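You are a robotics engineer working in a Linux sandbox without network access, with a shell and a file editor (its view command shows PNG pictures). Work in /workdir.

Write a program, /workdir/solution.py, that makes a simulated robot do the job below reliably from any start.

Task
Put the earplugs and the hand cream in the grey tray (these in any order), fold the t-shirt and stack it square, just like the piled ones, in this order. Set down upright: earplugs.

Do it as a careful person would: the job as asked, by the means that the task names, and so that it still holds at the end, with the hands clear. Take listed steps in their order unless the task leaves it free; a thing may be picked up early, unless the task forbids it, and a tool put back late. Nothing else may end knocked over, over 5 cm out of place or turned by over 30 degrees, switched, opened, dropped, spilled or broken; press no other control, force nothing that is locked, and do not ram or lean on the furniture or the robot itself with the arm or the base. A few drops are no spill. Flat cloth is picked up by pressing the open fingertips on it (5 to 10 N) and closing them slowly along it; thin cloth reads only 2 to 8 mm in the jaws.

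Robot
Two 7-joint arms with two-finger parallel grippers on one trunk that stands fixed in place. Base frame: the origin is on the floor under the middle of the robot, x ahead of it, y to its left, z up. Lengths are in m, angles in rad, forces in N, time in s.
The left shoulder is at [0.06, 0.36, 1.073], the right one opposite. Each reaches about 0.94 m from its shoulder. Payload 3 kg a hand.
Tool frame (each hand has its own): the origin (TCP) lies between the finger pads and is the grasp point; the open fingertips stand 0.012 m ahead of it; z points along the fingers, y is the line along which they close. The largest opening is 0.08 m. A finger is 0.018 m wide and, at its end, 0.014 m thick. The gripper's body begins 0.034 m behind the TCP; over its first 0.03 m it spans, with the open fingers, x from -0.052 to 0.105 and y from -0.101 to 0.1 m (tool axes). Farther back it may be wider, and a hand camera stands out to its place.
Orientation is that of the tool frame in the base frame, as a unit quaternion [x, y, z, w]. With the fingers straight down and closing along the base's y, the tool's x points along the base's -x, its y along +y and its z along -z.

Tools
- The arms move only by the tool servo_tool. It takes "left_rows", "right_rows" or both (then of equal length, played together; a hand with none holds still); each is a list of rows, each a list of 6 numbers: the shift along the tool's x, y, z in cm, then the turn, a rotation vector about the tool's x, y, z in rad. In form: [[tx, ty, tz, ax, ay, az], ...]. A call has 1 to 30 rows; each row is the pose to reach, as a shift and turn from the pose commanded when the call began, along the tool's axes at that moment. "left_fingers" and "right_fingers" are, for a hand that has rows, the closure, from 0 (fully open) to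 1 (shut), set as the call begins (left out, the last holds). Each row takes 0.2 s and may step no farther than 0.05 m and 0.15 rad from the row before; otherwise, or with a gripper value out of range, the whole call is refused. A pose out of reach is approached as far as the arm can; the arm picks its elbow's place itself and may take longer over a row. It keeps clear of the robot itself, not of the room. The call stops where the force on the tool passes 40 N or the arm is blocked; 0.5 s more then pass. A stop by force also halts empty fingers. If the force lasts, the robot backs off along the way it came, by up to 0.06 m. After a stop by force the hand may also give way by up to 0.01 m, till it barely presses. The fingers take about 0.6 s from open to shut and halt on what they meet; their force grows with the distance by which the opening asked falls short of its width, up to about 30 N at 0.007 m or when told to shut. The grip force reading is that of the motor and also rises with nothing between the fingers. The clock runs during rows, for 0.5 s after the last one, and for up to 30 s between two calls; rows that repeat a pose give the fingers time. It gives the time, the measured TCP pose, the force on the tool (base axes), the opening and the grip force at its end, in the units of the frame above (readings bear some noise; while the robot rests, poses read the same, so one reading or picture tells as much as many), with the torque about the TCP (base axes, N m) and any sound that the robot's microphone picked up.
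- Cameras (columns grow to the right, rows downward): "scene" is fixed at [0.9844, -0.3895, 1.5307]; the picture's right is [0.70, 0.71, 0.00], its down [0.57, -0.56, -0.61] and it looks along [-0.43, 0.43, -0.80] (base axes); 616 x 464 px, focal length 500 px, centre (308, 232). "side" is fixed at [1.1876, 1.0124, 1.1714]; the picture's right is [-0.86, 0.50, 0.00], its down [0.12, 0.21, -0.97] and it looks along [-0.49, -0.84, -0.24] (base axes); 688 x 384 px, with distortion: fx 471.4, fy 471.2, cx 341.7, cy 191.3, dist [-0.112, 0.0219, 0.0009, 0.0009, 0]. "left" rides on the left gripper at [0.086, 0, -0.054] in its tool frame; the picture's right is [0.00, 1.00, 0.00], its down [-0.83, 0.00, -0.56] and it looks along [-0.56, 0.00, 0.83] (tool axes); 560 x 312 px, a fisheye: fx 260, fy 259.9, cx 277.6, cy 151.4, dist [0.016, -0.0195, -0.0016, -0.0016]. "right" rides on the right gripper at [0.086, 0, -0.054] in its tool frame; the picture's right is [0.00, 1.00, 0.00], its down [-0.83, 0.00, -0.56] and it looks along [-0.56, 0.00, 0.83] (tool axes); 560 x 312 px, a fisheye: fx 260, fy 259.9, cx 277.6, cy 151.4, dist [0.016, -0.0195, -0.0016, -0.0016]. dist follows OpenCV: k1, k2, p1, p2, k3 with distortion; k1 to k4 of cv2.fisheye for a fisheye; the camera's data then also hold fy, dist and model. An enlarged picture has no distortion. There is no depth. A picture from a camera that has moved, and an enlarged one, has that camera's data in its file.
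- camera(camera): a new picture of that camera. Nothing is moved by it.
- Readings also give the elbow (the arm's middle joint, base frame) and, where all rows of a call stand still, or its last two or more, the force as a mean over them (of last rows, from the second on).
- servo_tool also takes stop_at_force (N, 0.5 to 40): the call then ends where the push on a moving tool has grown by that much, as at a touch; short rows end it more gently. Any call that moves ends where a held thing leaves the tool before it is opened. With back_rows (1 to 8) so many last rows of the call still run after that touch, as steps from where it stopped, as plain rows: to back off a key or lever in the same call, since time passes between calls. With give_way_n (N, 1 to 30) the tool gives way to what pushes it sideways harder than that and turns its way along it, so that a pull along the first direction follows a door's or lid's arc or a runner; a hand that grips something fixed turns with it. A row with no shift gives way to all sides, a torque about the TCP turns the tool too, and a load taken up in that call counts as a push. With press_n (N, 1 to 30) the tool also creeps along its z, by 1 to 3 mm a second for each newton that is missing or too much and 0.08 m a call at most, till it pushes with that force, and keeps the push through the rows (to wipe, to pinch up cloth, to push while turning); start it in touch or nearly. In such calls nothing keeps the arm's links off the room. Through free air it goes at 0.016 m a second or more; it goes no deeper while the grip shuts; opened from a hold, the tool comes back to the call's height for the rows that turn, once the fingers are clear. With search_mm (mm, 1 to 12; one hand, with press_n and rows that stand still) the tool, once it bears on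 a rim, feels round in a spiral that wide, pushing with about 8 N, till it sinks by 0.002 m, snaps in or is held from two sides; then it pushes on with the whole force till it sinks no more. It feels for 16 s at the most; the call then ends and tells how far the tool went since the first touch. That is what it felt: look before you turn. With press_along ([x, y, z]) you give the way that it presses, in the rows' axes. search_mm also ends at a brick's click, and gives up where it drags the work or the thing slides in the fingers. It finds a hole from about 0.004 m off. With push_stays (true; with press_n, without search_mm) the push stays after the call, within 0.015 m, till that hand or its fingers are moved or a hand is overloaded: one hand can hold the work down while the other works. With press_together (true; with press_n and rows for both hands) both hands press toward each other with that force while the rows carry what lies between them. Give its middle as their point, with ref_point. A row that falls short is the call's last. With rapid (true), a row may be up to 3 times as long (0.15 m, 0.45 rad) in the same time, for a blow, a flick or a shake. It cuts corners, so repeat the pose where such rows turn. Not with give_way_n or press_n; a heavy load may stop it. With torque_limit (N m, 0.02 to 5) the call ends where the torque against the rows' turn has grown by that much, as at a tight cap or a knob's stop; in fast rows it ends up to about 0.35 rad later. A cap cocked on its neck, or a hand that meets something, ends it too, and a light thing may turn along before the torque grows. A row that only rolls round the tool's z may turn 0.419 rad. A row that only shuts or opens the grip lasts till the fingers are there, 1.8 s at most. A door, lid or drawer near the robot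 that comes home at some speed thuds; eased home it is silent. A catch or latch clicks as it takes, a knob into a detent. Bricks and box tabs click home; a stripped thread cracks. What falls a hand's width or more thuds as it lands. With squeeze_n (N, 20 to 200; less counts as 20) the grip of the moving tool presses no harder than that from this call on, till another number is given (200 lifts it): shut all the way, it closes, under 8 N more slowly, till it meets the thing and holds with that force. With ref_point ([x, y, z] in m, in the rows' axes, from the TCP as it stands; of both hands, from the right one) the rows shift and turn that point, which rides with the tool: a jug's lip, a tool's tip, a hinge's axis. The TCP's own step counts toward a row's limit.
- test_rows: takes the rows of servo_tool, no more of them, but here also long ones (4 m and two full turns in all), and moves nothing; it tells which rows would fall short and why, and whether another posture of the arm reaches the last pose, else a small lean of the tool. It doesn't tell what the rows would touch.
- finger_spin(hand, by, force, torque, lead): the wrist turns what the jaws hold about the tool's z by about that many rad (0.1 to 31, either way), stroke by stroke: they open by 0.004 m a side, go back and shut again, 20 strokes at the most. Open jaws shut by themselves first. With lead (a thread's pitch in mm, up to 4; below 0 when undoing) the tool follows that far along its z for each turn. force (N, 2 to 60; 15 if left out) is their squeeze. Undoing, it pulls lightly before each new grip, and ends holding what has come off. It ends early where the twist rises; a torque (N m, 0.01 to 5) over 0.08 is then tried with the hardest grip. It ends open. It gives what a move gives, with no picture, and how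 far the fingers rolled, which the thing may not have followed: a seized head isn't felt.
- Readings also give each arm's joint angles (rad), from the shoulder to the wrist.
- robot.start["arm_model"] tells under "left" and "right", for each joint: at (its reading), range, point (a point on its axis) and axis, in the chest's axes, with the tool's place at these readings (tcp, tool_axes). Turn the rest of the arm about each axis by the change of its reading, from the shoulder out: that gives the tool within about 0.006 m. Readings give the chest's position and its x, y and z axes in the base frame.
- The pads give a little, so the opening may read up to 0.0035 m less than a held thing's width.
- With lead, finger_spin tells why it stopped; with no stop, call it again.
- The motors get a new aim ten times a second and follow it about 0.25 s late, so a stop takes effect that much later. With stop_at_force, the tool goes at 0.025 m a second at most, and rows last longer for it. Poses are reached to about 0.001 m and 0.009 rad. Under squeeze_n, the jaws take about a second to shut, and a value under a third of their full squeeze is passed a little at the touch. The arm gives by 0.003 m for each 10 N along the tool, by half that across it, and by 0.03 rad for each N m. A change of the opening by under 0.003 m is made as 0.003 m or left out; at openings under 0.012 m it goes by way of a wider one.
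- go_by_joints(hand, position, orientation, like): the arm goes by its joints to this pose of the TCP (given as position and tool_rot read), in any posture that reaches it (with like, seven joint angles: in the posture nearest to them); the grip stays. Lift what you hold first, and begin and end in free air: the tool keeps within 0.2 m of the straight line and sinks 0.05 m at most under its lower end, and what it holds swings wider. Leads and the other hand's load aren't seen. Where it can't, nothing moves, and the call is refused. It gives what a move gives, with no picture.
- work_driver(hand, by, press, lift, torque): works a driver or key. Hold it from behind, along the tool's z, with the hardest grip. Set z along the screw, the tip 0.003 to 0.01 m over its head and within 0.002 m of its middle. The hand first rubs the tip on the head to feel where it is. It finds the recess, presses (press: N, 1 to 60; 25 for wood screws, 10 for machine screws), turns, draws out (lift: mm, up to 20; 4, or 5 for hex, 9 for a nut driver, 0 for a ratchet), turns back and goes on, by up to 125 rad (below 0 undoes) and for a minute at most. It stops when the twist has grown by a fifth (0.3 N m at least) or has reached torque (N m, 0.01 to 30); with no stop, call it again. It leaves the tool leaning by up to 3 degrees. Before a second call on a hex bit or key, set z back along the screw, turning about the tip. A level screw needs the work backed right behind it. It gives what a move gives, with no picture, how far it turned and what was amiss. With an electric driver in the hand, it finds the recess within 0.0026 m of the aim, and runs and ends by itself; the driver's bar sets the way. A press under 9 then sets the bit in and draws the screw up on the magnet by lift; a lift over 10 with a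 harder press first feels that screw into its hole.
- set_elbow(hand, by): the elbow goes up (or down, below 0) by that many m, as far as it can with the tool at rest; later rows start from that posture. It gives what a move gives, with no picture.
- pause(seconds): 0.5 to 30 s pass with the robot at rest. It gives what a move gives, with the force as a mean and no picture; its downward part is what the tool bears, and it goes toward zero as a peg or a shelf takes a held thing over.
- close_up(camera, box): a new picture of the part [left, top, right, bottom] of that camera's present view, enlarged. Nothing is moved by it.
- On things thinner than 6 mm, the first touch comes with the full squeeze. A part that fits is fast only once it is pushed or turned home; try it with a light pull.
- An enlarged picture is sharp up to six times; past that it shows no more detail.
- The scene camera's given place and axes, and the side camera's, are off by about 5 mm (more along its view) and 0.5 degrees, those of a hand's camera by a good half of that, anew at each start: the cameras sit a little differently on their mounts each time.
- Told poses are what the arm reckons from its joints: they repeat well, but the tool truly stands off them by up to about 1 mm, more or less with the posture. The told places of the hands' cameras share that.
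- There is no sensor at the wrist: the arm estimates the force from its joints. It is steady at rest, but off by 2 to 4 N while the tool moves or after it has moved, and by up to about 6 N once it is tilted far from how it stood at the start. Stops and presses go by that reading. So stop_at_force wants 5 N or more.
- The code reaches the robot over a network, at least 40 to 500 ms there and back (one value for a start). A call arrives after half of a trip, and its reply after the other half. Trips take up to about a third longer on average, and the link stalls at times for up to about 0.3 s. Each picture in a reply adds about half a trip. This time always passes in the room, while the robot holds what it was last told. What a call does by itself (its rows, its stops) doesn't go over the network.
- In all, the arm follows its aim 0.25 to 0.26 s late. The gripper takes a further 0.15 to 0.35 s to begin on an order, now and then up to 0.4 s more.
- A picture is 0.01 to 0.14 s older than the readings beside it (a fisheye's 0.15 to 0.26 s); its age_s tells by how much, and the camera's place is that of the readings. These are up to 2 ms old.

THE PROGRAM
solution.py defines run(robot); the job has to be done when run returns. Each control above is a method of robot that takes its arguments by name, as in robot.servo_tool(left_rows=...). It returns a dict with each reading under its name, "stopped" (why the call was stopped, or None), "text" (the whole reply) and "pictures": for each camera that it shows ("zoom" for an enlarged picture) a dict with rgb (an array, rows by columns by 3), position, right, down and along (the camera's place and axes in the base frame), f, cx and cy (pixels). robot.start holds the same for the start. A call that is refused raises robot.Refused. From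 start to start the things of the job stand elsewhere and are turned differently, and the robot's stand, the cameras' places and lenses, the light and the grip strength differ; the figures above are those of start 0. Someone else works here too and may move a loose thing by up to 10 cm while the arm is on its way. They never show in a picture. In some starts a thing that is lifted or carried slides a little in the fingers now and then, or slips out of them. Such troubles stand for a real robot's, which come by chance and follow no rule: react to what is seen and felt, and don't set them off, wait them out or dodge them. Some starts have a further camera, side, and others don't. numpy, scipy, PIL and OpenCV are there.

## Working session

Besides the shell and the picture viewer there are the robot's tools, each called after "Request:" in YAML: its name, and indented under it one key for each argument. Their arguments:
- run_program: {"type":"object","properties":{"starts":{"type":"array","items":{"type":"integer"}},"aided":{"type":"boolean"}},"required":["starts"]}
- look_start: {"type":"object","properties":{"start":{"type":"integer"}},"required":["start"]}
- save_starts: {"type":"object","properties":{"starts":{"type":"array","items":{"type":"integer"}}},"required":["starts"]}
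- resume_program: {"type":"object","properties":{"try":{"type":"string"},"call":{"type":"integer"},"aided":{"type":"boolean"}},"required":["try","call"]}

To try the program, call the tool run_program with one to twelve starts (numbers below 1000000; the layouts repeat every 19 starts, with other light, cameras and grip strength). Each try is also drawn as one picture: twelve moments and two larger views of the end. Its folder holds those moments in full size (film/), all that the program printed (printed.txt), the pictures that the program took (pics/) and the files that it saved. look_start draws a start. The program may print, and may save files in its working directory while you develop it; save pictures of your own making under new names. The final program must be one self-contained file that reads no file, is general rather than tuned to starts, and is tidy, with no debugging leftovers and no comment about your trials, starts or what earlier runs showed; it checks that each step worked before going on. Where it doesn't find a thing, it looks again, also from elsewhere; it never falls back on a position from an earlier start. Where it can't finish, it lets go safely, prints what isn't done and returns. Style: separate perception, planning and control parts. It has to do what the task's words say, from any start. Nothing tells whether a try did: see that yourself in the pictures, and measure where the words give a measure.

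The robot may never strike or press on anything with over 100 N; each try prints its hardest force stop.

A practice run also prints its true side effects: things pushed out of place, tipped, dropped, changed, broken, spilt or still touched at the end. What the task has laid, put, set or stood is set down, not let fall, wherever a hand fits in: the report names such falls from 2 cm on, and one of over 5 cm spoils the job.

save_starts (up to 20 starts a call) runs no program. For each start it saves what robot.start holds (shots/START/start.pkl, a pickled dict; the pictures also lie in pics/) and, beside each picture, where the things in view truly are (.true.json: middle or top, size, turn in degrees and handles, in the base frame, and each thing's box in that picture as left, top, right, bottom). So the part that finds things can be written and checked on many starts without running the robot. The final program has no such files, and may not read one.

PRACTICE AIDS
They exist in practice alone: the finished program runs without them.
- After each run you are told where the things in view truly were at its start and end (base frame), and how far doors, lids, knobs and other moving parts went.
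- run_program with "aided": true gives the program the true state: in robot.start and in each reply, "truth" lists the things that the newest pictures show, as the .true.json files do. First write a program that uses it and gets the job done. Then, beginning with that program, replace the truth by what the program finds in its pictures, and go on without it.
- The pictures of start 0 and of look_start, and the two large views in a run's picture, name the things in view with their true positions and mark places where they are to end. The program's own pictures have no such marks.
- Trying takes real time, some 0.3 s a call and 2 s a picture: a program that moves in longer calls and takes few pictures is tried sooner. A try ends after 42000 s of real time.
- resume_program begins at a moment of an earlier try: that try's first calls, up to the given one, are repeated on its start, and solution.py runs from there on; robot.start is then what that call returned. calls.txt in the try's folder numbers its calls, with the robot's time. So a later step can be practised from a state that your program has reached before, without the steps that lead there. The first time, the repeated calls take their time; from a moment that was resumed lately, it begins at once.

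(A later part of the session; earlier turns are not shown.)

Request:
run_program:
  starts: [84,85,86,87,88,89,90,91,92,93,94,95]
  aided: true

```text
start 84: the program ran to its end; ended at 450 s after 226 calls; force stops 0; side effects: none; picture: runs/048_start84/film.png
truly, at the start (base frame, m): earplugs middle [0.728, 0.065, 0.763], turned 14.0 degrees; grey tray top [0.764, 0.245, 0.744], turned -97.0 degrees; hand cream middle [0.634, 0.041, 0.755], turned 178.0 degrees; work t-shirt middle [0.79, -0.241, 0.757], its own corners (two of the hem, then the upper outer ends) [[0.758, -0.388, 0.742], [0.78, -0.382, 0.741], [0.596, -0.181, 0.741], [0.687, -0.274, 0.746]], the middle of its top edge [0.854, 0.012, 0.746], 32% lying open; grey tray middle [0.764, 0.245, 0.752], turned -97.0 degrees
truly, at the end (base frame, m): earplugs middle [0.806, 0.24, 0.767], turned 50.0 degrees; grey tray top [0.762, 0.241, 0.744], turned -97.0 degrees; hand cream middle [0.744, 0.241, 0.759], turned -174.0 degrees; work t-shirt middle [0.793, -0.701, 0.792], its own corners (two of the hem, then the upper outer ends) [[0.919, -0.656, 0.784], [0.912, -0.742, 0.794], [0.863, -0.665, 0.797], [0.832, -0.743, 0.782]], the middle of its top edge [0.967, -0.691, 0.781], 28% lying open; grey tray middle [0.762, 0.241, 0.752], turned -97.0 degrees; folded work t-shirt middle [0.811, -0.688, 0.769], turned -89.0 degrees; folded work t-shirt middle [0.818, -0.695, 0.749], turned -92.0 degrees
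An attempt to move the earplugs failed: a move was stopped: stopped in row 4 (left hand): the held thing left the tool; the commanded pose is now the measured one.

start 85: the program ran to its end; ended at 463 s after 216 calls; force stops 0; side effects: none; picture: runs/048_start85/film.png
truly, at the start (base frame, m): earplugs middle [0.639, -0.041, 0.763], turned 42.0 degrees; grey tray top [0.81, 0.223, 0.744], turned -118.0 degrees; hand cream middle [0.771, 0.092, 0.755], turned -168.0 degrees; work t-shirt middle [0.79, -0.291, 0.757], its own corners (two of the hem, then the upper outer ends) [[0.758, -0.438, 0.742], [0.78, -0.432, 0.741], [0.596, -0.231, 0.741], [0.687, -0.324, 0.746]], the middle of its top edge [0.854, -0.038, 0.746], 32% lying open; grey tray middle [0.81, 0.223, 0.752], turned -118.0 degrees
truly, at the end (base frame, m): earplugs middle [0.841, 0.196, 0.767], turned 45.0 degrees; grey tray top [0.806, 0.218, 0.744], turned -118.0 degrees; hand cream middle [0.786, 0.222, 0.759], turned -167.0 degrees; work t-shirt middle [0.79, -0.73, 0.792], its own corners (two of the hem, then the upper outer ends) [[0.854, -0.744, 0.785], [0.939, -0.81, 0.787], [0.884, -0.701, 0.793], [0.845, -0.783, 0.78]], the middle of its top edge [0.982, -0.711, 0.781], 29% lying open; grey tray middle [0.806, 0.218, 0.752], turned -118.0 degrees; folded work t-shirt middle [0.813, -0.719, 0.769], turned -89.0 degrees; folded work t-shirt middle [0.819, -0.725, 0.749], turned -92.0 degrees

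start 86: the program ran to its end; ended at 476 s after 210 calls; force stops 0; side effects: none; picture: runs/048_start86/film.png
truly, at the start (base frame, m): earplugs middle [0.613, 0.059, 0.763], turned 1.0 degrees; grey tray top [0.754, 0.183, 0.744], turned -96.0 degrees; hand cream middle [0.765, 0.05, 0.755], turned 58.0 degrees; work t-shirt middle [0.79, -0.291, 0.757], its own corners (two of the hem, then the upper outer ends) [[0.758, -0.438, 0.742], [0.78, -0.432, 0.741], [0.596, -0.231, 0.741], [0.687, -0.324, 0.746]], the middle of its top edge [0.854, -0.038, 0.746], 32% lying open; grey tray middle [0.754, 0.183, 0.752], turned -96.0 degrees
truly, at the end (base frame, m): earplugs middle [0.797, 0.174, 0.767], turned -5.0 degrees; grey tray top [0.755, 0.18, 0.744], turned -96.0 degrees; hand cream middle [0.735, 0.18, 0.759], turned 52.0 degrees; work t-shirt middle [0.773, -0.714, 0.795], its own corners (two of the hem, then the upper outer ends) [[0.844, -0.742, 0.793], [0.876, -0.775, 0.789], [0.857, -0.691, 0.795], [0.83, -0.75, 0.78]], the middle of its top edge [0.955, -0.733, 0.781], 28% lying open; grey tray middle [0.755, 0.18, 0.752], turned -96.0 degrees; folded work t-shirt middle [0.804, -0.714, 0.769], turned -95.0 degrees; folded work t-shirt middle [0.809, -0.728, 0.749], turned -97.0 degrees

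start 87: the program ran to its end; ended at 466 s after 202 calls; force stops 0; side effects: none; picture: runs/048_start87/film.png
truly, at the start (base frame, m): earplugs middle [0.61, 0.093, 0.763], turned 175.0 degrees; grey tray top [0.767, 0.255, 0.744], turned -93.0 degrees; hand cream middle [0.782, 0.097, 0.755], turned -66.0 degrees; work t-shirt middle [0.79, -0.241, 0.757], its own corners (two of the hem, then the upper outer ends) [[0.758, -0.388, 0.742], [0.78, -0.382, 0.741], [0.596, -0.181, 0.741], [0.687, -0.274, 0.746]], the middle of its top edge [0.854, 0.012, 0.746], 32% lying open; grey tray middle [0.767, 0.255, 0.752], turned -93.0 degrees
truly, at the end (base frame, m): earplugs middle [0.808, 0.251, 0.767], turned 172.0 degrees; grey tray top [0.767, 0.253, 0.744], turned -93.0 degrees; hand cream middle [0.747, 0.253, 0.759], turned -68.0 degrees; work t-shirt middle [0.811, -0.655, 0.793], its own corners (two of the hem, then the upper outer ends) [[0.882, -0.683, 0.781], [0.938, -0.723, 0.781], [0.897, -0.622, 0.8], [0.87, -0.674, 0.78]], the middle of its top edge [0.992, -0.666, 0.781], 28% lying open; grey tray middle [0.767, 0.253, 0.752], turned -93.0 degrees; folded work t-shirt middle [0.835, -0.651, 0.769], turned -95.0 degrees

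start 88: the program ran to its end; ended at 439 s after 207 calls; force stops 0; side effects: none; picture: runs/048_start88/film.png
truly, at the start (base frame, m): earplugs middle [0.597, 0.07, 0.763], turned -34.0 degrees; grey tray top [0.658, 0.227, 0.744], turned -78.0 degrees; hand cream middle [0.678, 0.067, 0.755], turned 160.0 degrees; work t-shirt middle [0.79, -0.241, 0.757], its own corners (two of the hem, then the upper outer ends) [[0.758, -0.388, 0.742], [0.78, -0.382, 0.741], [0.596, -0.181, 0.741], [0.687, -0.274, 0.746]], the middle of its top edge [0.854, 0.012, 0.746], 32% lying open; grey tray middle [0.658, 0.227, 0.752], turned -78.0 degrees
truly, at the end (base frame, m): earplugs middle [0.698, 0.23, 0.767], turned -38.0 degrees; grey tray top [0.656, 0.222, 0.744], turned -78.0 degrees; hand cream middle [0.639, 0.216, 0.759], turned 128.0 degrees; work t-shirt middle [0.825, -0.659, 0.793], its own corners (two of the hem, then the upper outer ends) [[0.937, -0.658, 0.781], [0.948, -0.699, 0.797], [0.896, -0.613, 0.801], [0.888, -0.705, 0.78]], the middle of its top edge [1.013, -0.643, 0.781], 28% lying open; grey tray middle [0.656, 0.222, 0.752], turned -78.0 degrees; folded work t-shirt middle [0.845, -0.649, 0.769], turned -90.0 degrees

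start 89: the program ran to its end; ended at 416 s after 206 calls; force stops 0; side effects: none; picture: runs/048_start89/film.png
truly, at the start (base frame, m): earplugs middle [0.586, 0.101, 0.763], turned -82.0 degrees; grey tray top [0.814, 0.237, 0.744], turned -72.0 degrees; hand cream middle [0.797, 0.098, 0.755], turned 12.0 degrees; work t-shirt middle [0.79, -0.241, 0.757], its own corners (two of the hem, then the upper outer ends) [[0.758, -0.388, 0.742], [0.78, -0.382, 0.741], [0.596, -0.181, 0.741], [0.687, -0.274, 0.746]], the middle of its top edge [0.854, 0.012, 0.746], 32% lying open
truly, at the end (base frame, m): earplugs middle [0.847, 0.259, 0.767], turned -80.0 degrees; grey tray top [0.811, 0.236, 0.744], turned -72.0 degrees; hand cream middle [0.794, 0.233, 0.759], turned 15.0 degrees; work t-shirt middle [0.793, -0.662, 0.792], its own corners (two of the hem, then the upper outer ends) [[0.897, -0.677, 0.79], [0.887, -0.749, 0.784], [0.872, -0.651, 0.796], [0.856, -0.715, 0.78]], the middle of its top edge [0.976, -0.697, 0.781], 29% lying open; grey tray middle [0.811, 0.236, 0.752], turned -72.0 degrees; folded work t-shirt middle [0.81, -0.664, 0.769], turned -103.0 degrees; folded work t-shirt middle [0.812, -0.67, 0.749], turned -105.0 degrees

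start 90: the program ran to its end; ended at 466 s after 218 calls; force stops 0; side effects: none; picture: runs/048_start90/film.png
truly, at the start (base frame, m): earplugs middle [0.6, 0.01, 0.763], turned 109.0 degrees; grey tray top [0.784, 0.215, 0.744], turned -112.0 degrees; hand cream middle [0.687, 0.074, 0.755], turned -47.0 degrees; work t-shirt middle [0.79, -0.291, 0.757], its own corners (two of the hem, then the upper outer ends) [[0.758, -0.438, 0.742], [0.78, -0.432, 0.741], [0.596, -0.231, 0.741], [0.687, -0.324, 0.746]], the middle of its top edge [0.854, -0.038, 0.746], 32% lying open; grey tray middle [0.784, 0.215, 0.752], turned -112.0 degrees
truly, at the end (base frame, m): earplugs middle [0.816, 0.192, 0.767], turned 102.0 degrees; grey tray top [0.779, 0.21, 0.744], turned -112.0 degrees; hand cream middle [0.759, 0.213, 0.759], turned -53.0 degrees; work t-shirt middle [0.792, -0.74, 0.793], its own corners (two of the hem, then the upper outer ends) [[0.856, -0.778, 0.785], [0.947, -0.822, 0.783], [0.871, -0.69, 0.79], [0.854, -0.778, 0.78]], the middle of its top edge [0.96, -0.732, 0.782], 27% lying open; grey tray middle [0.779, 0.21, 0.752], turned -112.0 degrees; folded work t-shirt middle [0.812, -0.739, 0.769], turned -88.0 degrees; folded work t-shirt middle [0.819, -0.744, 0.749], turned -91.0 degrees

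start 91: the program ran to its end; ended at 474 s after 227 calls; force stops 0; side effects: none; picture: runs/048_start91/film.png
truly, at the start (base frame, m): earplugs middle [0.6, 0.183, 0.763], turned -35.0 degrees; grey tray top [0.792, 0.315, 0.744], turned -79.0 degrees; hand cream middle [0.726, 0.167, 0.755], turned 162.0 degrees; work t-shirt middle [0.79, -0.191, 0.757], its own corners (two of the hem, then the upper outer ends) [[0.758, -0.338, 0.742], [0.78, -0.332, 0.741], [0.596, -0.131, 0.741], [0.687, -0.224, 0.746]], the middle of its top edge [0.854, 0.062, 0.746], 32% lying open; grey tray middle [0.792, 0.315, 0.752], turned -79.0 degrees
truly, at the end (base frame, m): earplugs middle [0.831, 0.322, 0.767], turned -37.0 degrees; grey tray top [0.794, 0.311, 0.744], turned -79.0 degrees; hand cream middle [0.771, 0.307, 0.759], turned 158.0 degrees; work t-shirt middle [0.761, -0.612, 0.794], its own corners (two of the hem, then the upper outer ends) [[0.857, -0.64, 0.791], [0.902, -0.661, 0.781], [0.835, -0.606, 0.806], [0.816, -0.668, 0.78]], the middle of its top edge [0.942, -0.564, 0.781], 27% lying open; grey tray middle [0.794, 0.311, 0.752], turned -79.0 degrees; folded work t-shirt middle [0.786, -0.6, 0.769], turned -84.0 degrees; folded work t-shirt middle [0.791, -0.601, 0.749], turned -87.0 degrees

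start 92: the program ran to its end; ended at 406 s after 210 calls; force stops 0; side effects: none; picture: runs/048_start92/film.png
truly, at the start (base frame, m): earplugs middle [0.603, 0.159, 0.763], turned -19.0 degrees; grey tray top [0.76, 0.27, 0.744], turned -86.0 degrees; hand cream middle [0.683, 0.085, 0.755], turned 10.0 degrees; work t-shirt middle [0.79, -0.241, 0.757], its own corners (two of the hem, then the upper outer ends) [[0.758, -0.388, 0.742], [0.78, -0.382, 0.741], [0.596, -0.181, 0.741], [0.687, -0.274, 0.746]], the middle of its top edge [0.854, 0.012, 0.746], 32% lying open; grey tray middle [0.76, 0.27, 0.752], turned -86.0 degrees
truly, at the end (base frame, m): earplugs middle [0.798, 0.272, 0.767], turned -11.0 degrees; grey tray top [0.757, 0.265, 0.744], turned -86.0 degrees; hand cream middle [0.739, 0.263, 0.759], turned 15.0 degrees; work t-shirt middle [0.796, -0.666, 0.793], its own corners (two of the hem, then the upper outer ends) [[0.883, -0.716, 0.781], [0.927, -0.766, 0.781], [0.876, -0.642, 0.788], [0.84, -0.723, 0.781]], the middle of its top edge [0.98, -0.679, 0.781], 28% lying open; grey tray middle [0.757, 0.265, 0.752], turned -86.0 degrees; folded work t-shirt middle [0.815, -0.664, 0.769], turned -97.0 degrees; folded work t-shirt middle [0.819, -0.676, 0.749], turned -100.0 degrees

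start 93: the program ran to its end; ended at 391 s after 221 calls; force stops 0; side effects: none; picture: runs/048_start93/film.png
truly, at the start (base frame, m): earplugs middle [0.635, 0.217, 0.763], turned -117.0 degrees; grey tray top [0.752, 0.375, 0.744], turned -68.0 degrees; hand cream middle [0.735, 0.216, 0.755], turned 11.0 degrees; work t-shirt middle [0.79, -0.141, 0.757], its own corners (two of the hem, then the upper outer ends) [[0.758, -0.288, 0.742], [0.78, -0.282, 0.741], [0.596, -0.081, 0.741], [0.687, -0.174, 0.746]], the middle of its top edge [0.854, 0.112, 0.746], 32% lying open; grey tray middle [0.752, 0.375, 0.752], turned -68.0 degrees
truly, at the end (base frame, m): earplugs middle [0.785, 0.386, 0.767], turned -110.0 degrees; grey tray top [0.75, 0.371, 0.744], turned -68.0 degrees; hand cream middle [0.73, 0.366, 0.759], turned 60.0 degrees; work t-shirt middle [0.761, -0.556, 0.795], its own corners (two of the hem, then the upper outer ends) [[0.844, -0.558, 0.781], [0.869, -0.576, 0.798], [0.848, -0.541, 0.787], [0.76, -0.591, 0.78]], the middle of its top edge [0.937, -0.564, 0.781], 27% lying open; grey tray middle [0.75, 0.371, 0.752], turned -68.0 degrees; folded work t-shirt middle [0.798, -0.559, 0.769], turned -95.0 degrees; folded work t-shirt middle [0.803, -0.572, 0.749], turned -98.0 degrees
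An attempt to move the hand cream failed: it is no longer where it was.

start 94: the program ran to its end; ended at 585 s after 267 calls; force stops 0; side effects: none; picture: runs/048_start94/film.png
truly, at the start (base frame, m): earplugs middle [0.61, 0.075, 0.763], turned -83.0 degrees; grey tray top [0.771, 0.18, 0.744], turned -99.0 degrees; hand cream middle [0.618, -0.027, 0.755], turned 0.0 degrees; work t-shirt middle [0.79, -0.291, 0.757], its own corners (two of the hem, then the upper outer ends) [[0.758, -0.438, 0.742], [0.78, -0.432, 0.741], [0.596, -0.231, 0.741], [0.687, -0.324, 0.746]], the middle of its top edge [0.854, -0.038, 0.746], 32% lying open; grey tray middle [0.771, 0.18, 0.752], turned -99.0 degrees
truly, at the end (base frame, m): earplugs middle [0.805, 0.17, 0.767], turned -176.0 degrees; grey tray top [0.767, 0.177, 0.744], turned -99.0 degrees; hand cream middle [0.747, 0.179, 0.759], turned 4.0 degrees; work t-shirt middle [0.741, -0.714, 0.794], its own corners (two of the hem, then the upper outer ends) [[0.795, -0.788, 0.781], [0.884, -0.779, 0.781], [0.833, -0.669, 0.787], [0.774, -0.771, 0.789]], the middle of its top edge [0.913, -0.693, 0.781], 27% lying open; grey tray middle [0.767, 0.177, 0.752], turned -99.0 degrees; folded work t-shirt middle [0.779, -0.707, 0.769], turned -91.0 degrees; folded work t-shirt middle [0.785, -0.715, 0.749], turned -94.0 degrees
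An attempt to move the hand cream failed: a move was stopped: stopped in row 4 (left hand): the held thing left the tool; the commanded pose is now the measured one.
An attempt to move the earplugs failed: a move was stopped: stopped in row 7 (left hand): the held thing left the tool; the commanded pose is now the measured one.
Not done: the t-shirt is on the pile, but it does not lie square.

start 95: the program ran to its end; ended at 485 s after 240 calls; force stops 0; side effects: none; picture: runs/048_start95/film.png
truly, at the start (base frame, m): earplugs middle [0.654, -0.022, 0.763], turned -98.0 degrees; grey tray top [0.703, 0.239, 0.744], turned -80.0 degrees; hand cream middle [0.748, 0.084, 0.755], turned -23.0 degrees; work t-shirt middle [0.79, -0.241, 0.757], its own corners (two of the hem, then the upper outer ends) [[0.758, -0.388, 0.742], [0.78, -0.382, 0.741], [0.596, -0.181, 0.741], [0.687, -0.274, 0.746]], the middle of its top edge [0.854, 0.012, 0.746], 32% lying open; grey tray middle [0.703, 0.239, 0.752], turned -80.0 degrees
truly, at the end (base frame, m): earplugs middle [0.742, 0.241, 0.767], turned -45.0 degrees; grey tray top [0.7, 0.234, 0.744], turned -80.0 degrees; hand cream middle [0.68, 0.231, 0.759], turned -46.0 degrees; work t-shirt middle [0.732, -0.659, 0.796], its own corners (two of the hem, then the upper outer ends) [[0.827, -0.649, 0.781], [0.837, -0.645, 0.786], [0.787, -0.737, 0.796], [0.733, -0.677, 0.782]], the middle of its top edge [0.9, -0.629, 0.781], 26% lying open; grey tray middle [0.7, 0.234, 0.752], turned -80.0 degrees; folded work t-shirt middle [0.775, -0.652, 0.769], turned -84.0 degrees; folded work t-shirt middle [0.781, -0.654, 0.749], turned -89.0 degrees
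An attempt to move the hand cream failed: a move was stopped: stopped in row 4 (left hand): the held thing left the tool; the commanded pose is now the measured one.
```

```bash
cd /workdir && for s in $(seq 84 95); do echo -n "$s: "; grep -h "FLAP" runs/048_start$s/log.txt | awk '{printf "%s %s(%s) ", $3,$5,$6}'; grep -h "FLAP A" runs/048_start$s/log.txt | awk '{printf " x=%s", $4}'; echo; done; for s in $(seq 84 95); do echo "$s: $(grep -h -E '^# (hem [0-9]|square)' runs/048_start$s/log.txt | cut -c1-100 | tr '\n' '|')"; done; python3 dev/cor.py 048
```

```text
84: A 3.6(0.747) E 3.9(0.745) G 3.9(0.745) D 2.9(0.748) F 4.6(0.743) B 4.3(0.745) C 4.0(0.748) G 4.1(0.746)  x=0.626
85: A 3.5(0.745) E 2.4(0.747) G 3.6(0.746) D 1.7(0.748) F 4.6(0.744) B 4.0(0.747) C 3.4(0.749) B 3.8(0.745)  x=0.639
86: A 1.0(0.747) E 0.4(0.747) G 2.1(0.748) D 0.2(0.746) F 4.1(0.743) B 2.3(0.746) C 2.3(0.746) G 2.0(0.746)  x=0.631
87: A 3.7(0.746) E 3.7(0.745) G 4.0(0.744) D 0.4(0.745) F 4.0(0.743) B 3.4(0.746) C 2.7(0.746) B 4.2(0.742)  x=0.631
88: A 4.3(0.749) E 4.1(0.747) G 3.9(0.746) D 0.9(0.747) F 5.5(0.742) B 3.9(0.748) C 2.8(0.747) G 4.8(0.731)  x=0.625
89: A 3.1(0.746) E 4.3(0.746) G 4.5(0.745) D 0.2(0.746) F 4.7(0.744) B 3.6(0.746) C 2.2(0.747) B 3.9(0.744)  x=0.64
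90: A 2.3(0.746) E 2.0(0.748) G 3.2(0.746) D 1.6(0.746) F 4.6(0.745) B 4.4(0.745) C 4.6(0.746) G 4.8(0.743)  x=0.637
91: A 3.6(0.746) E 3.7(0.746) G 4.1(0.746) D 1.6(0.748) F 4.3(0.746) B 4.2(0.749) C 3.7(0.748) B 4.1(0.744)  x=0.625
92: A 2.9(0.748) E 3.1(0.747) G 3.3(0.747) D 0.4(0.748) F 3.8(0.747) B 2.9(0.748) C 2.3(0.748) G 3.4(0.746)  x=0.609
93: A 1.9(0.746) E 1.1(0.747) G 3.0(0.744) D 1.0(0.747) F 4.8(0.742) B 5.7(0.742) C 5.1(0.742) B 5.4(0.739)  x=0.605
94: A 4.0(0.746) E 3.8(0.746) G 4.2(0.749) D 2.5(0.749) F 4.1(0.75) B 4.0(0.749) C 3.8(0.749) G 4.2(0.746)  x=0.619
95: A 4.9(0.742) E 4.9(0.742) G 4.5(0.742) D 1.7(0.746) F 3.9(0.746) B 3.7(0.745) C 2.4(0.747) B 5.0(0.742)  x=0.611
84: 
85: 
86: 
87: 
88: 
89: 
90: 
91: 
92: 
93: 
94: 
95: 
84 LT  14.8, 12.4 RT  15.1,-14.3 LB -15.3, 11.6 RB -17.8,-14.7 neck 15.6,-0.6 h 5.1 | hem 0.552 w 48 p-n 15.1 | G
85 LT  15.5, 12.7 RT  12.2,-15.8 LB -18.4, 11.8 RB -17.1,-14.6 neck 16.9,+0.5 h 4.9 | hem 0.594 w 47 p-n 11.5 | B
86 LT  15.7, 12.6 RT  10.8,-15.5 LB -16.5, 13.0 RB -18.0,-13.5 neck 15.2,-0.6 h 5.8 | hem 0.564 w 48 p-n 11.5 | G
87 LT  14.5, 14.4 RT  13.7,-11.6 LB -19.6, 10.3 RB -17.0,-14.4 neck 15.8,-0.1 h 4.7 | hem 0.594 w 48 p-n 14.7 | B
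88 LT  18.0,  8.7 RT  14.5,-14.0 LB -16.9,  9.4 RB -18.3,-14.4 neck 16.8,+0.6 h 5.0 | hem 0.55 w 48 p-n 13.8 | G
89 LT  15.2, 15.1 RT  13.3,-13.9 LB -19.4, 10.1 RB -16.9,-13.8 neck 16.9,+0.5 h 4.7 | hem 0.596 w 47 p-n 12.1 | B
90 LT  15.2, 14.3 RT  13.7,-13.6 LB -19.0, 10.7 RB -16.6,-13.2 neck 14.8,+0.2 h 4.9 | hem 0.592 w 48 p-n 13.6 | G
91 LT  14.5, 13.9 RT  13.2,-12.7 LB -17.9, 10.0 RB -17.9,-13.5 neck 15.9,+1.9 h 5.2 | hem 0.576 w 48 p-n 13.7 | B
92 LT  15.8, 13.8 RT  13.6,-12.7 LB -19.3,  9.3 RB -16.9,-13.1 neck 16.6,+0.5 h 4.8 | hem 0.518,0.594 w 48 p-n 13.4 | G
93 LT  13.1, 11.2 RT  13.4,-13.9 LB -18.5, 12.2 RB -17.7,-13.7 neck 13.9,+0.7 h 5.6 | hem 0.556 w 43 p-n 14.7 | B
94 LT  13.1, 13.8 RT  13.3,-12.0 LB -20.7,  8.7 RB -17.1,-14.5 neck 13.4,+1.6 h 4.8 | hem 0.578 w 47 p-n 15.9 | G
95 LT  12.9, 11.0 RT  12.5,-13.9 LB -19.0, 13.0 RB -18.8,-12.2 neck 12.7,+1.0 h 5.0 | hem 0.518,0.518,0.564 w 44 p-n 15.5 | B
av LT  14.9, 12.8 RT  13.3,-13.6 LB -18.4, 10.8 RB -17.5,-13.8 neck 15.4,+0.5 h 5.0
sd LT   1.4,  1.7 RT   1.0,  1.2 LB   1.4,  1.4 RB   0.6,  0.7 neck  1.4,+0.7 h 0.3
```

```bash
cd /workdir && for s in $(seq 84 95); do echo "$s: $(grep -h -E '# (hem [0-9]|square)' runs/048_start$s/log.txt | cut -c1-100 | tr -s ' ' | tr '\n' '|')"; done; python3 dev/pv.py 048 84,85,86,87,88,89,90,91,92,93,94,95 "lies_square,0.80" 1; cat dev/pv.py
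```

```text
84:  # hem 0.552 inset 0.0809 height 0.3992| # square 0.0237 (np.float64(-0.004172561988307312), np.float64(-0.0014565150182375233)) 3.3348| # square 0.0237 (np.float64(-0.003509207253832009), np.float64(-0.0012377229704129725)) 1.6884|
85:  # hem 0.594 inset 0.0816 height 0.3982| # square 0.0243 (np.float64(-0.003230293838238493), np.float64(0.00016855177624387353)) 9.5604| # square 0.0243 (np.float64(-0.0035048118164244524), np.float64(0.00025527276304286546)) 8.7755|
86:  # hem 0.564 inset 0.0846 height 0.3945| # square 0.0158 (np.float64(-0.007075378364949143), np.float64(-0.0017438233413688583)) 7.0678| # square 0.013 (np.float64(-0.006344250121638535), np.float64(-0.002981997175249886)) 5.6515|
87:  # hem 0.594 inset 0.0818 height 0.398| # square 0.0193 (np.float64(-0.0010668116973927687), np.float64(0.003218999757557246)) 7.0836| # square 0.0193 (np.float64(-0.0007825011656460169), np.float64(0.00243165062816829)) 7.0836|
88:  # hem 0.55 inset 0.0815 height 0.3984| # square 0.0276 (np.float64(-0.0038456412912690288), np.float64(0.0022592260335872172)) 4.0943| # square 0.0249 (np.float64(-0.006189540508832968), np.float64(0.00016419450643337342)) 5.3027|
89:  # hem 0.596 inset 0.0812 height 0.3988| # square 0.0238 (np.float64(-0.005067075738132262), np.float64(0.006292860721155021)) 5.2619| # square 0.022 (np.float64(-0.0056083741402856435), np.float64(0.004088602480342906)) 5.2619|
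90:  # hem 0.592 inset 0.0811 height 0.3989| # square 0.0193 (np.float64(0.0016921031977405689), np.float64(0.006430097272345277)) 5.7038| # square 0.0193 (np.float64(0.0016203017507195978), np.float64(0.006439390141536384)) 5.7037|
91:  # hem 0.576 inset 0.0813 height 0.3986| # square 0.011 (np.float64(-0.012557710222324697), np.float64(0.012634982180295363)) 7.8293| # square 0.0101 (np.float64(-0.013312859224315077), np.float64(0.010852994154988107)) 8.8344|
92:  # hem 0.518 inset 0.0834 height 0.3961| # hem 0.594 inset 0.0834 height 0.4041| # square 0.0226 (np.float64(-0.006928141989439952), np.float64(0.011524810315845001)) 5.2151| # square 0.0213 (np.float64(-0.007962436580909409), np.float64(0.009918709052574772)) 4.7492|
93:  # hem 0.556 inset 0.0829 height 0.3967| # square 0.0247 (np.float64(-0.0037254558235190246), np.float64(0.012956218829871172)) 6.1655| # square 0.0256 (np.float64(-0.0019742744175917535), np.float64(0.01186688061056884)) 6.1655|
94:  # hem 0.578 inset 0.0827 height 0.3968| # square 0.0456 (np.float64(-0.015146453963253443), np.float64(0.0002478424809200626)) 12.1731| # square 0.0446 (np.float64(-0.01703676966777712), np.float64(0.00011755883384315452)) 12.7322|
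95:  # hem 0.518 inset 0.0826 height 0.397| # hem 0.518 inset 0.0826 height 0.405| # hem 0.564 inset 0.0826 height 0.413| # square 0.0226 (np.float64(-0.008048618150765139), np.float64(0.01220937763202771)) 6.1715| # square 0.022 (np.float64(-0.006670517072344441), np.float64(0.00870719635177615)) 7.0199|
#!/usr/bin/env python3
# pv.py RUN starts pattern[,z] index : views in the pile's true frame (collar up)
exec(open('/workdir/dev/see.py').read())
pat,z=(sys.argv[3]+',0.80').split(',')[:2]; z=float(z); res=float(os.environ.get('R',0.0011)); C=int(os.environ.get('C',4)); ims=[]
for rs in sys.argv[2].split(','):
    run,s=rs.split(':') if ':' in rs else (sys.argv[1],rs)
    al=list(calls(run,s,'')); pile=None; sel=[]
    for p,f,l,T,st in al:
        if 'pile' in T: pile=T['pile']
        if re.search(pat,l) and pile is not None: sel.append((p,f,l,T,pile))
    for k in sys.argv[4].split(','):
        if not -len(sel)<=int(k)<len(sel): ims.append(None); continue
        p,f,l,T,pile=sel[int(k)]; pl=Place(pile[:2],pile[3]+90)
        a=np.arange(0.235,-0.235,-res); b=np.arange(0.2,-0.2,-res); pts=spot(pl,a[:,None]+0*b,b[None]+0*a[:,None]); ch=[]
        for c in range(3): p.maps['c']=p.maps['rgb'][...,c]; ch.append(np.nan_to_num(p.sample('c',lifted(pts,z))))
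        im=np.stack(ch[::-1],-1).clip(0,255); im=np.ascontiguousarray((255*(im/255)**float(os.environ.get('G',0.9))).astype(np.uint8))
        px=lambda u,v:(int(round((0.2-v)/res)),int(round((0.235-u)/res)))
        cv2.rectangle(im,px(0.186,0.143),px(-0.186,-0.143),(0,200,255),1)
        cv2.rectangle(im,px(0.161,0.118),px(-0.161,-0.118),(0,120,255),1)
        cv2.line(im,px(0.235,0),px(0.15,0),(0,0,255),1); cv2.line(im,px(0.05,0),px(-0.05,0),(0,0,255),1)
        for kk,col in (('hem',(0,255,255)),('cuff',(255,0,255)),('neck',(0,255,0))):
            for q in T.get(kk,[]): cv2.circle(im,px(*local(pl,q[:2])),3,col,1)
        for col,t in(((0,0,0),3),((0,255,255),1)): cv2.putText(im,f'{s} {l.split()[0]}',(4,14),0,0.45,col,t)
        ims.append(im)
z0=np.zeros_like(next(i for i in ims if i is not None)); ims=[z0 if i is None else i for i in ims]; ims+=[z0]*(-len(ims)%C)
cv2.imwrite('/workdir/v/o.png',np.vstack([np.hstack(ims[k:k+C]) for k in range(0,len(ims),C)]))
```

View /workdir/v/o.png

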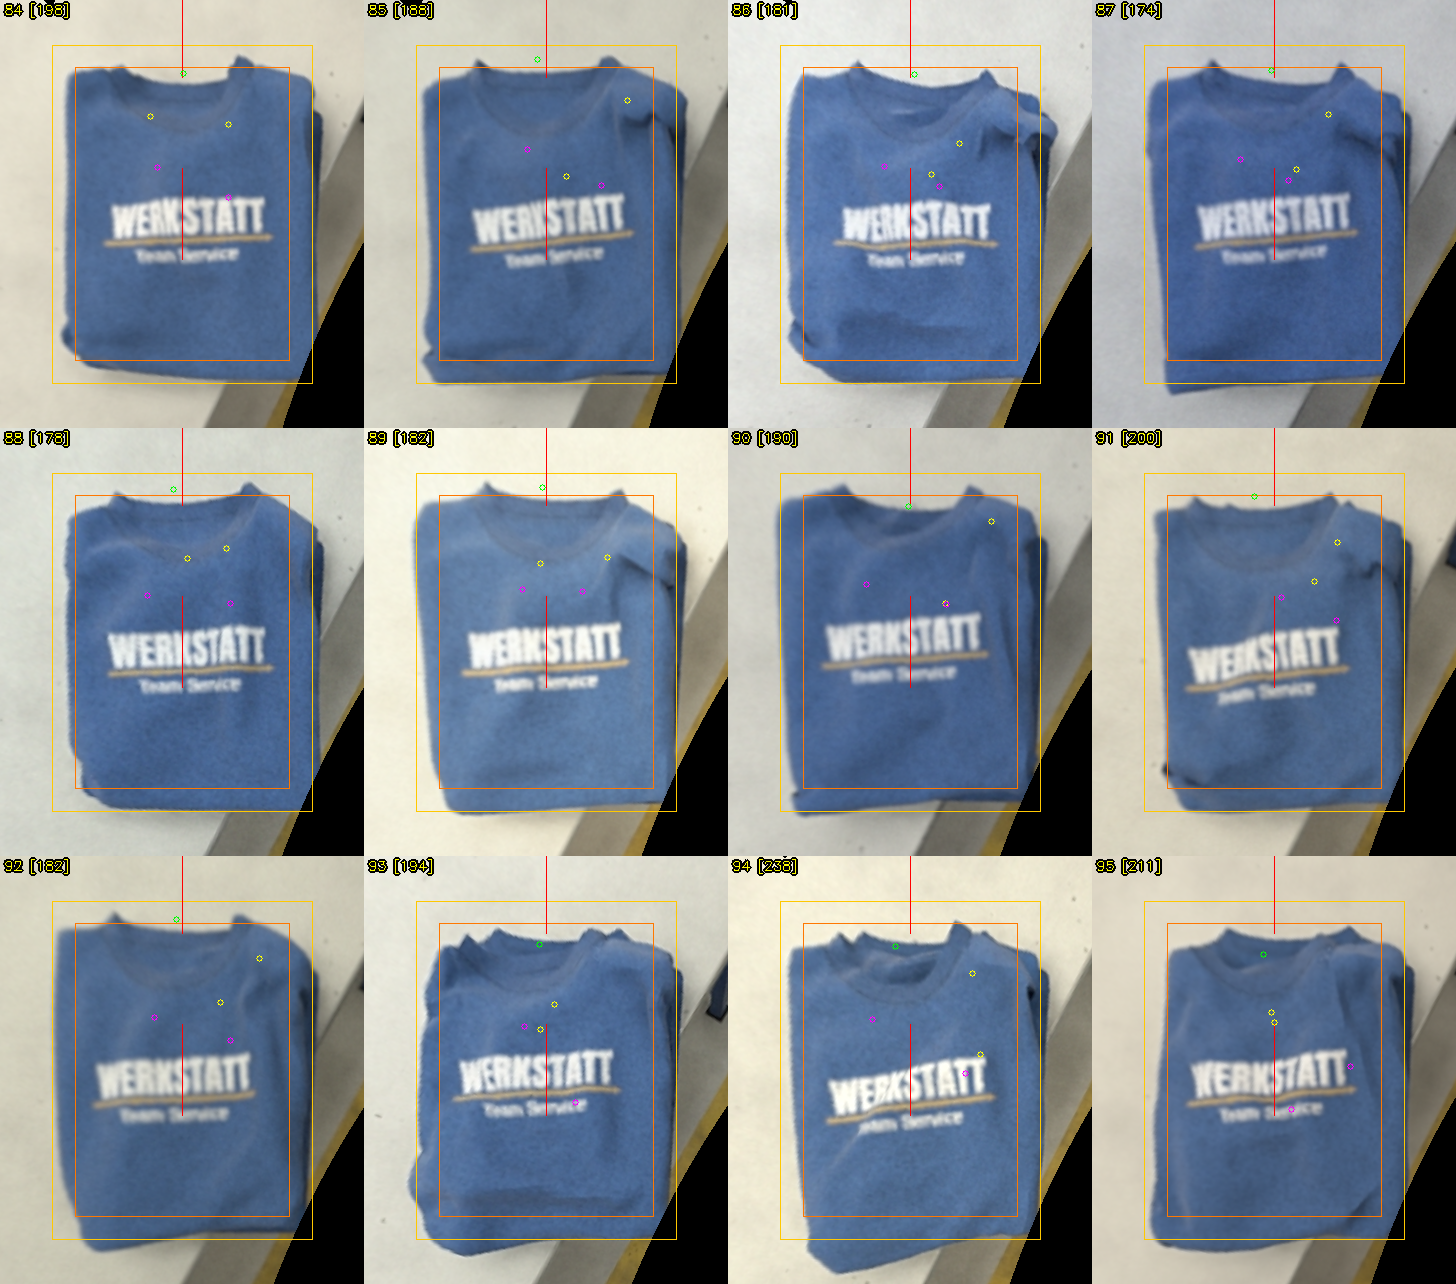

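```bash
cd /workdir && python3 dev/cor.py 044 046; cat dev/cor.py; X=0.48,0.96 Y=-0.28,0.36 R=0.0016 C=4 G=1.3 python3 dev/views.py 048 84,85,86,87,88,89,90,91,92,93,94,95 see_half
```

```text
60 LT  15.6, 13.4 RT  14.2,-15.8 LB -18.0, 12.0 RB -18.0,-12.4 neck 16.9,-0.6 h 4.3 | hem 0.594 w 47 p-n 10.8 | 0 0.045 0.05
61 LT  15.3, 12.3 RT  12.0,-15.4 LB -19.3, 10.8 RB -18.9,-13.3 neck 15.6,-0.8 h 4.0 | hem 0.52,0.584 w 48 p-n 13.7 | 1 0.057 0.05
62 LT  15.5, 12.6 RT  12.8,-17.1 LB -15.5, 11.9 RB -18.1,-12.8 neck 16.1,-1.9 h 5.5 | hem 0.594 w 48 p-n 17.8 | 2 0.045 0.066
64 LT  17.0, 12.5 RT  12.4,-15.4 LB -13.7, 12.6 RB -18.3,-12.5 neck 16.9,-1.6 h 5.9 | hem 0.562 w 47 p-n 15.3 | 0 0.045 0.05
65 LT  12.4,  8.7 RT  11.8,-14.1 LB -22.3, 11.3 RB -18.4,-12.5 neck 12.2,+0.7 h 6.9 | hem 0.52,0.564 w 43 p-n 14.5 | 1 0.057 0.05
66 LT  14.3, 10.5 RT  13.2,-17.1 LB -16.7, 11.4 RB -18.3,-13.1 neck 14.3,-2.0 h 4.7 | hem 0.598,0.52,0.548 w 42 p-n 14.7 | 2 0.045 0.066
67 LT  15.4, 13.2 RT  11.1,-16.9 LB -17.6, 10.4 RB -18.5,-12.8 neck 15.0,-2.5 h 4.6 | hem 0.582 w 48 p-n 11.5 | 3 0.057 0.066
68 LT  14.8, 12.6 RT  14.2,-14.2 LB -18.2, 10.8 RB -18.1,-13.0 neck 15.5,-1.2 h 5.0 | hem 0.52,0.576 w 48 p-n 18.1 | 0 0.045 0.05
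69 LT  14.9, 13.5 RT  13.2,-14.6 LB -18.8, 11.8 RB -18.3,-12.0 neck 15.6,-0.1 h 4.7 | hem 0.604,0.568 w 47 p-n 11.6 | 1 0.057 0.05
70 LT  15.5, 12.7 RT  12.5,-17.6 LB -18.5, 11.8 RB -18.5,-12.4 neck 15.7,-2.6 h 4.2 | hem 0.592 w 45 p-n 18.1 | 2 0.045 0.066
71 LT  16.3, 12.1 RT  11.8,-16.3 LB -14.3, 13.9 RB -19.0,-12.3 neck 16.6,-2.8 h 5.2 | hem 0.578 w 46 p-n 14.0 | 3 0.057 0.066
av LT  15.2, 12.2 RT  12.6,-15.9 LB -17.5, 11.7 RB -18.4,-12.6 neck 15.5,-1.4 h 5.0
sd LT   1.1,  1.4 RT   1.0,  1.2 LB   2.3,  0.9 RB   0.3,  0.4 neck  1.3,+1.1 h 0.8
72 LT  15.9, 13.4 RT  14.2,-15.1 LB -18.0,  9.2 RB -17.0,-13.3 neck 16.2,+0.1 h 4.8 | hem 0.584 w 47 p-n 16.1 | 0 12
73 LT  13.2, 12.9 RT  13.8,-14.4 LB -18.1, 11.3 RB -18.5,-14.2 neck 14.4,-0.1 h 5.1 | hem 0.576 w 48 p-n 16.6 | 1 20
75 LT  16.2, 12.4 RT  14.4,-15.7 LB -17.4,  9.4 RB -17.8,-12.9 neck 16.6,+0.2 h 3.9 | hem 0.576 w 43 p-n 18.4 | 3 20
76 LT  13.3, 14.0 RT  12.3,-15.0 LB -19.1, 11.2 RB -18.4,-13.0 neck 14.5,-0.5 h 4.8 | hem 0.594 w 47 p-n 13.1 | 0 12
77 LT  11.7, 12.3 RT  11.9,-15.4 LB -15.0, 11.8 RB -18.8,-13.3 neck 13.2,-0.1 h 6.4 | hem 0.518,0.564 w 43 p-n 15.1 | 1 20
78 LT  15.8, 12.1 RT  13.3,-14.9 LB -19.8,  9.0 RB -17.8,-11.9 neck 15.7,+0.5 h 5.0 | hem 0.598,0.522,0.578 w 45 p-n 18.4 | 2 12
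79 LT  15.6, 14.2 RT  13.9,-13.3 LB -18.2, 10.7 RB -17.2,-12.0 neck 16.4,-0.4 h 5.4 | hem 0.598,0.59 w 47 p-n 12.2 | 3 20
80 LT  14.7, 13.5 RT  12.9,-15.1 LB -17.0, 11.9 RB -17.4,-13.0 neck 15.7,-0.6 h 5.0 | hem 0.57 w 47 p-n 17.4 | 0 12
81 LT  14.8, 13.0 RT  12.9,-14.6 LB -15.5, 11.9 RB -18.0,-13.1 neck 15.4,-0.4 h 5.0 | hem 0.554 w 48 p-n 15.8 | 1 20
82 LT  12.1, 10.7 RT  13.5,-14.5 LB -17.9, 12.9 RB -18.8,-12.1 neck 12.8,+0.3 h 4.7 | hem 0.522,0.55 w 45 p-n 14.8 | 2 12
83 LT  14.2, 12.9 RT  14.3,-14.4 LB -18.3,  8.5 RB -18.3,-13.6 neck 15.6,-0.0 h 4.5 | hem 0.58 w 48 p-n 18.7 | 3 20
av LT  14.3, 12.9 RT  13.4,-14.8 LB -17.7, 10.7 RB -18.0,-13.0 neck 15.1,-0.1 h 5.0
sd LT   1.5,  0.9 RT   0.8,  0.6 LB   1.3,  1.4 RB   0.6,  0.7 neck  1.2,+0.3 h 0.6
#!/usr/bin/env python3
# cor.py RUN : true corners (pile frame, cm) after laying, plus the halved state
import sys,re,glob,numpy as np
for run in sys.argv[1:]:
  A=[]
  for d in sorted(glob.glob(f'/workdir/runs/{run}_start*'),key=lambda d:int(d.split('start')[-1])):
    T=open(d+'/log.txt').read(); L=T.split('\n'); seen=None; row=None
    for i,l in enumerate(L):
        m=re.match(r'      T hem (\S+) (\S+) cuff (\S+) (\S+) neck (\S+) top (\S+) C (.*)',l)
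        if m and eval(m[5])[1]<-0.3 and 0.79<float(m[6])<0.87 and eval(m[5])[2]>0.775:
            for k in L[max(0,i-4):i+5]:
                p=re.match(r'      T folded work t-shirt (\S+) (\S+)',k)
                if p and eval(p[1])[2]>0.76: seen=(np.array(eval(p[1]))[:2],np.radians(float(p[2])+90))
            if not seen: continue
            c,a=seen; R=np.array([[np.cos(a),np.sin(a)],[-np.sin(a),np.cos(a)]]); f=lambda t:R@(np.array(eval(t))[:2]-c)*100
            C=np.array([f(t) for t in m[7].split()]); C=[C[np.argmax(C@w)] for w in ([1,1],[1,-1],[-1,1],[-1,-1])]
            row=np.r_[np.ravel(C),f(m[5]),100*(float(m[6])-0.779)]
    if row is None: continue
    h=re.search(r'STATE fold_in_half.*?T hem (\S+) (\S+) cuff \S+ \S+ neck (\S+)',T,re.S); lg=re.search(r'# half .*?Place\(centre=array\(\[.*?Place\(centre=array\(\[([^,]*),',T)
    v=re.search(r'# variant (.*)',T); A.append(row)
    fm=lambda r:'LT %5.1f,%5.1f RT %5.1f,%5.1f LB %5.1f,%5.1f RB %5.1f,%5.1f neck %4.1f,%+.1f h %.1f'%tuple(r)
    print(d.split('start')[-1],fm(row),'| hem',','.join(re.findall(r'# hem (0\.\d{1,3})',T)),'w %.0f'%(100*(eval(h[2])[1]-eval(h[1])[1])),'p-n %.1f'%(100*(float(lg[1])-eval(h[3])[0])),'|',v[1] if v else '')
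  print('av',fm(np.mean(A,0))); print('sd',fm(np.std(A,0)))
```

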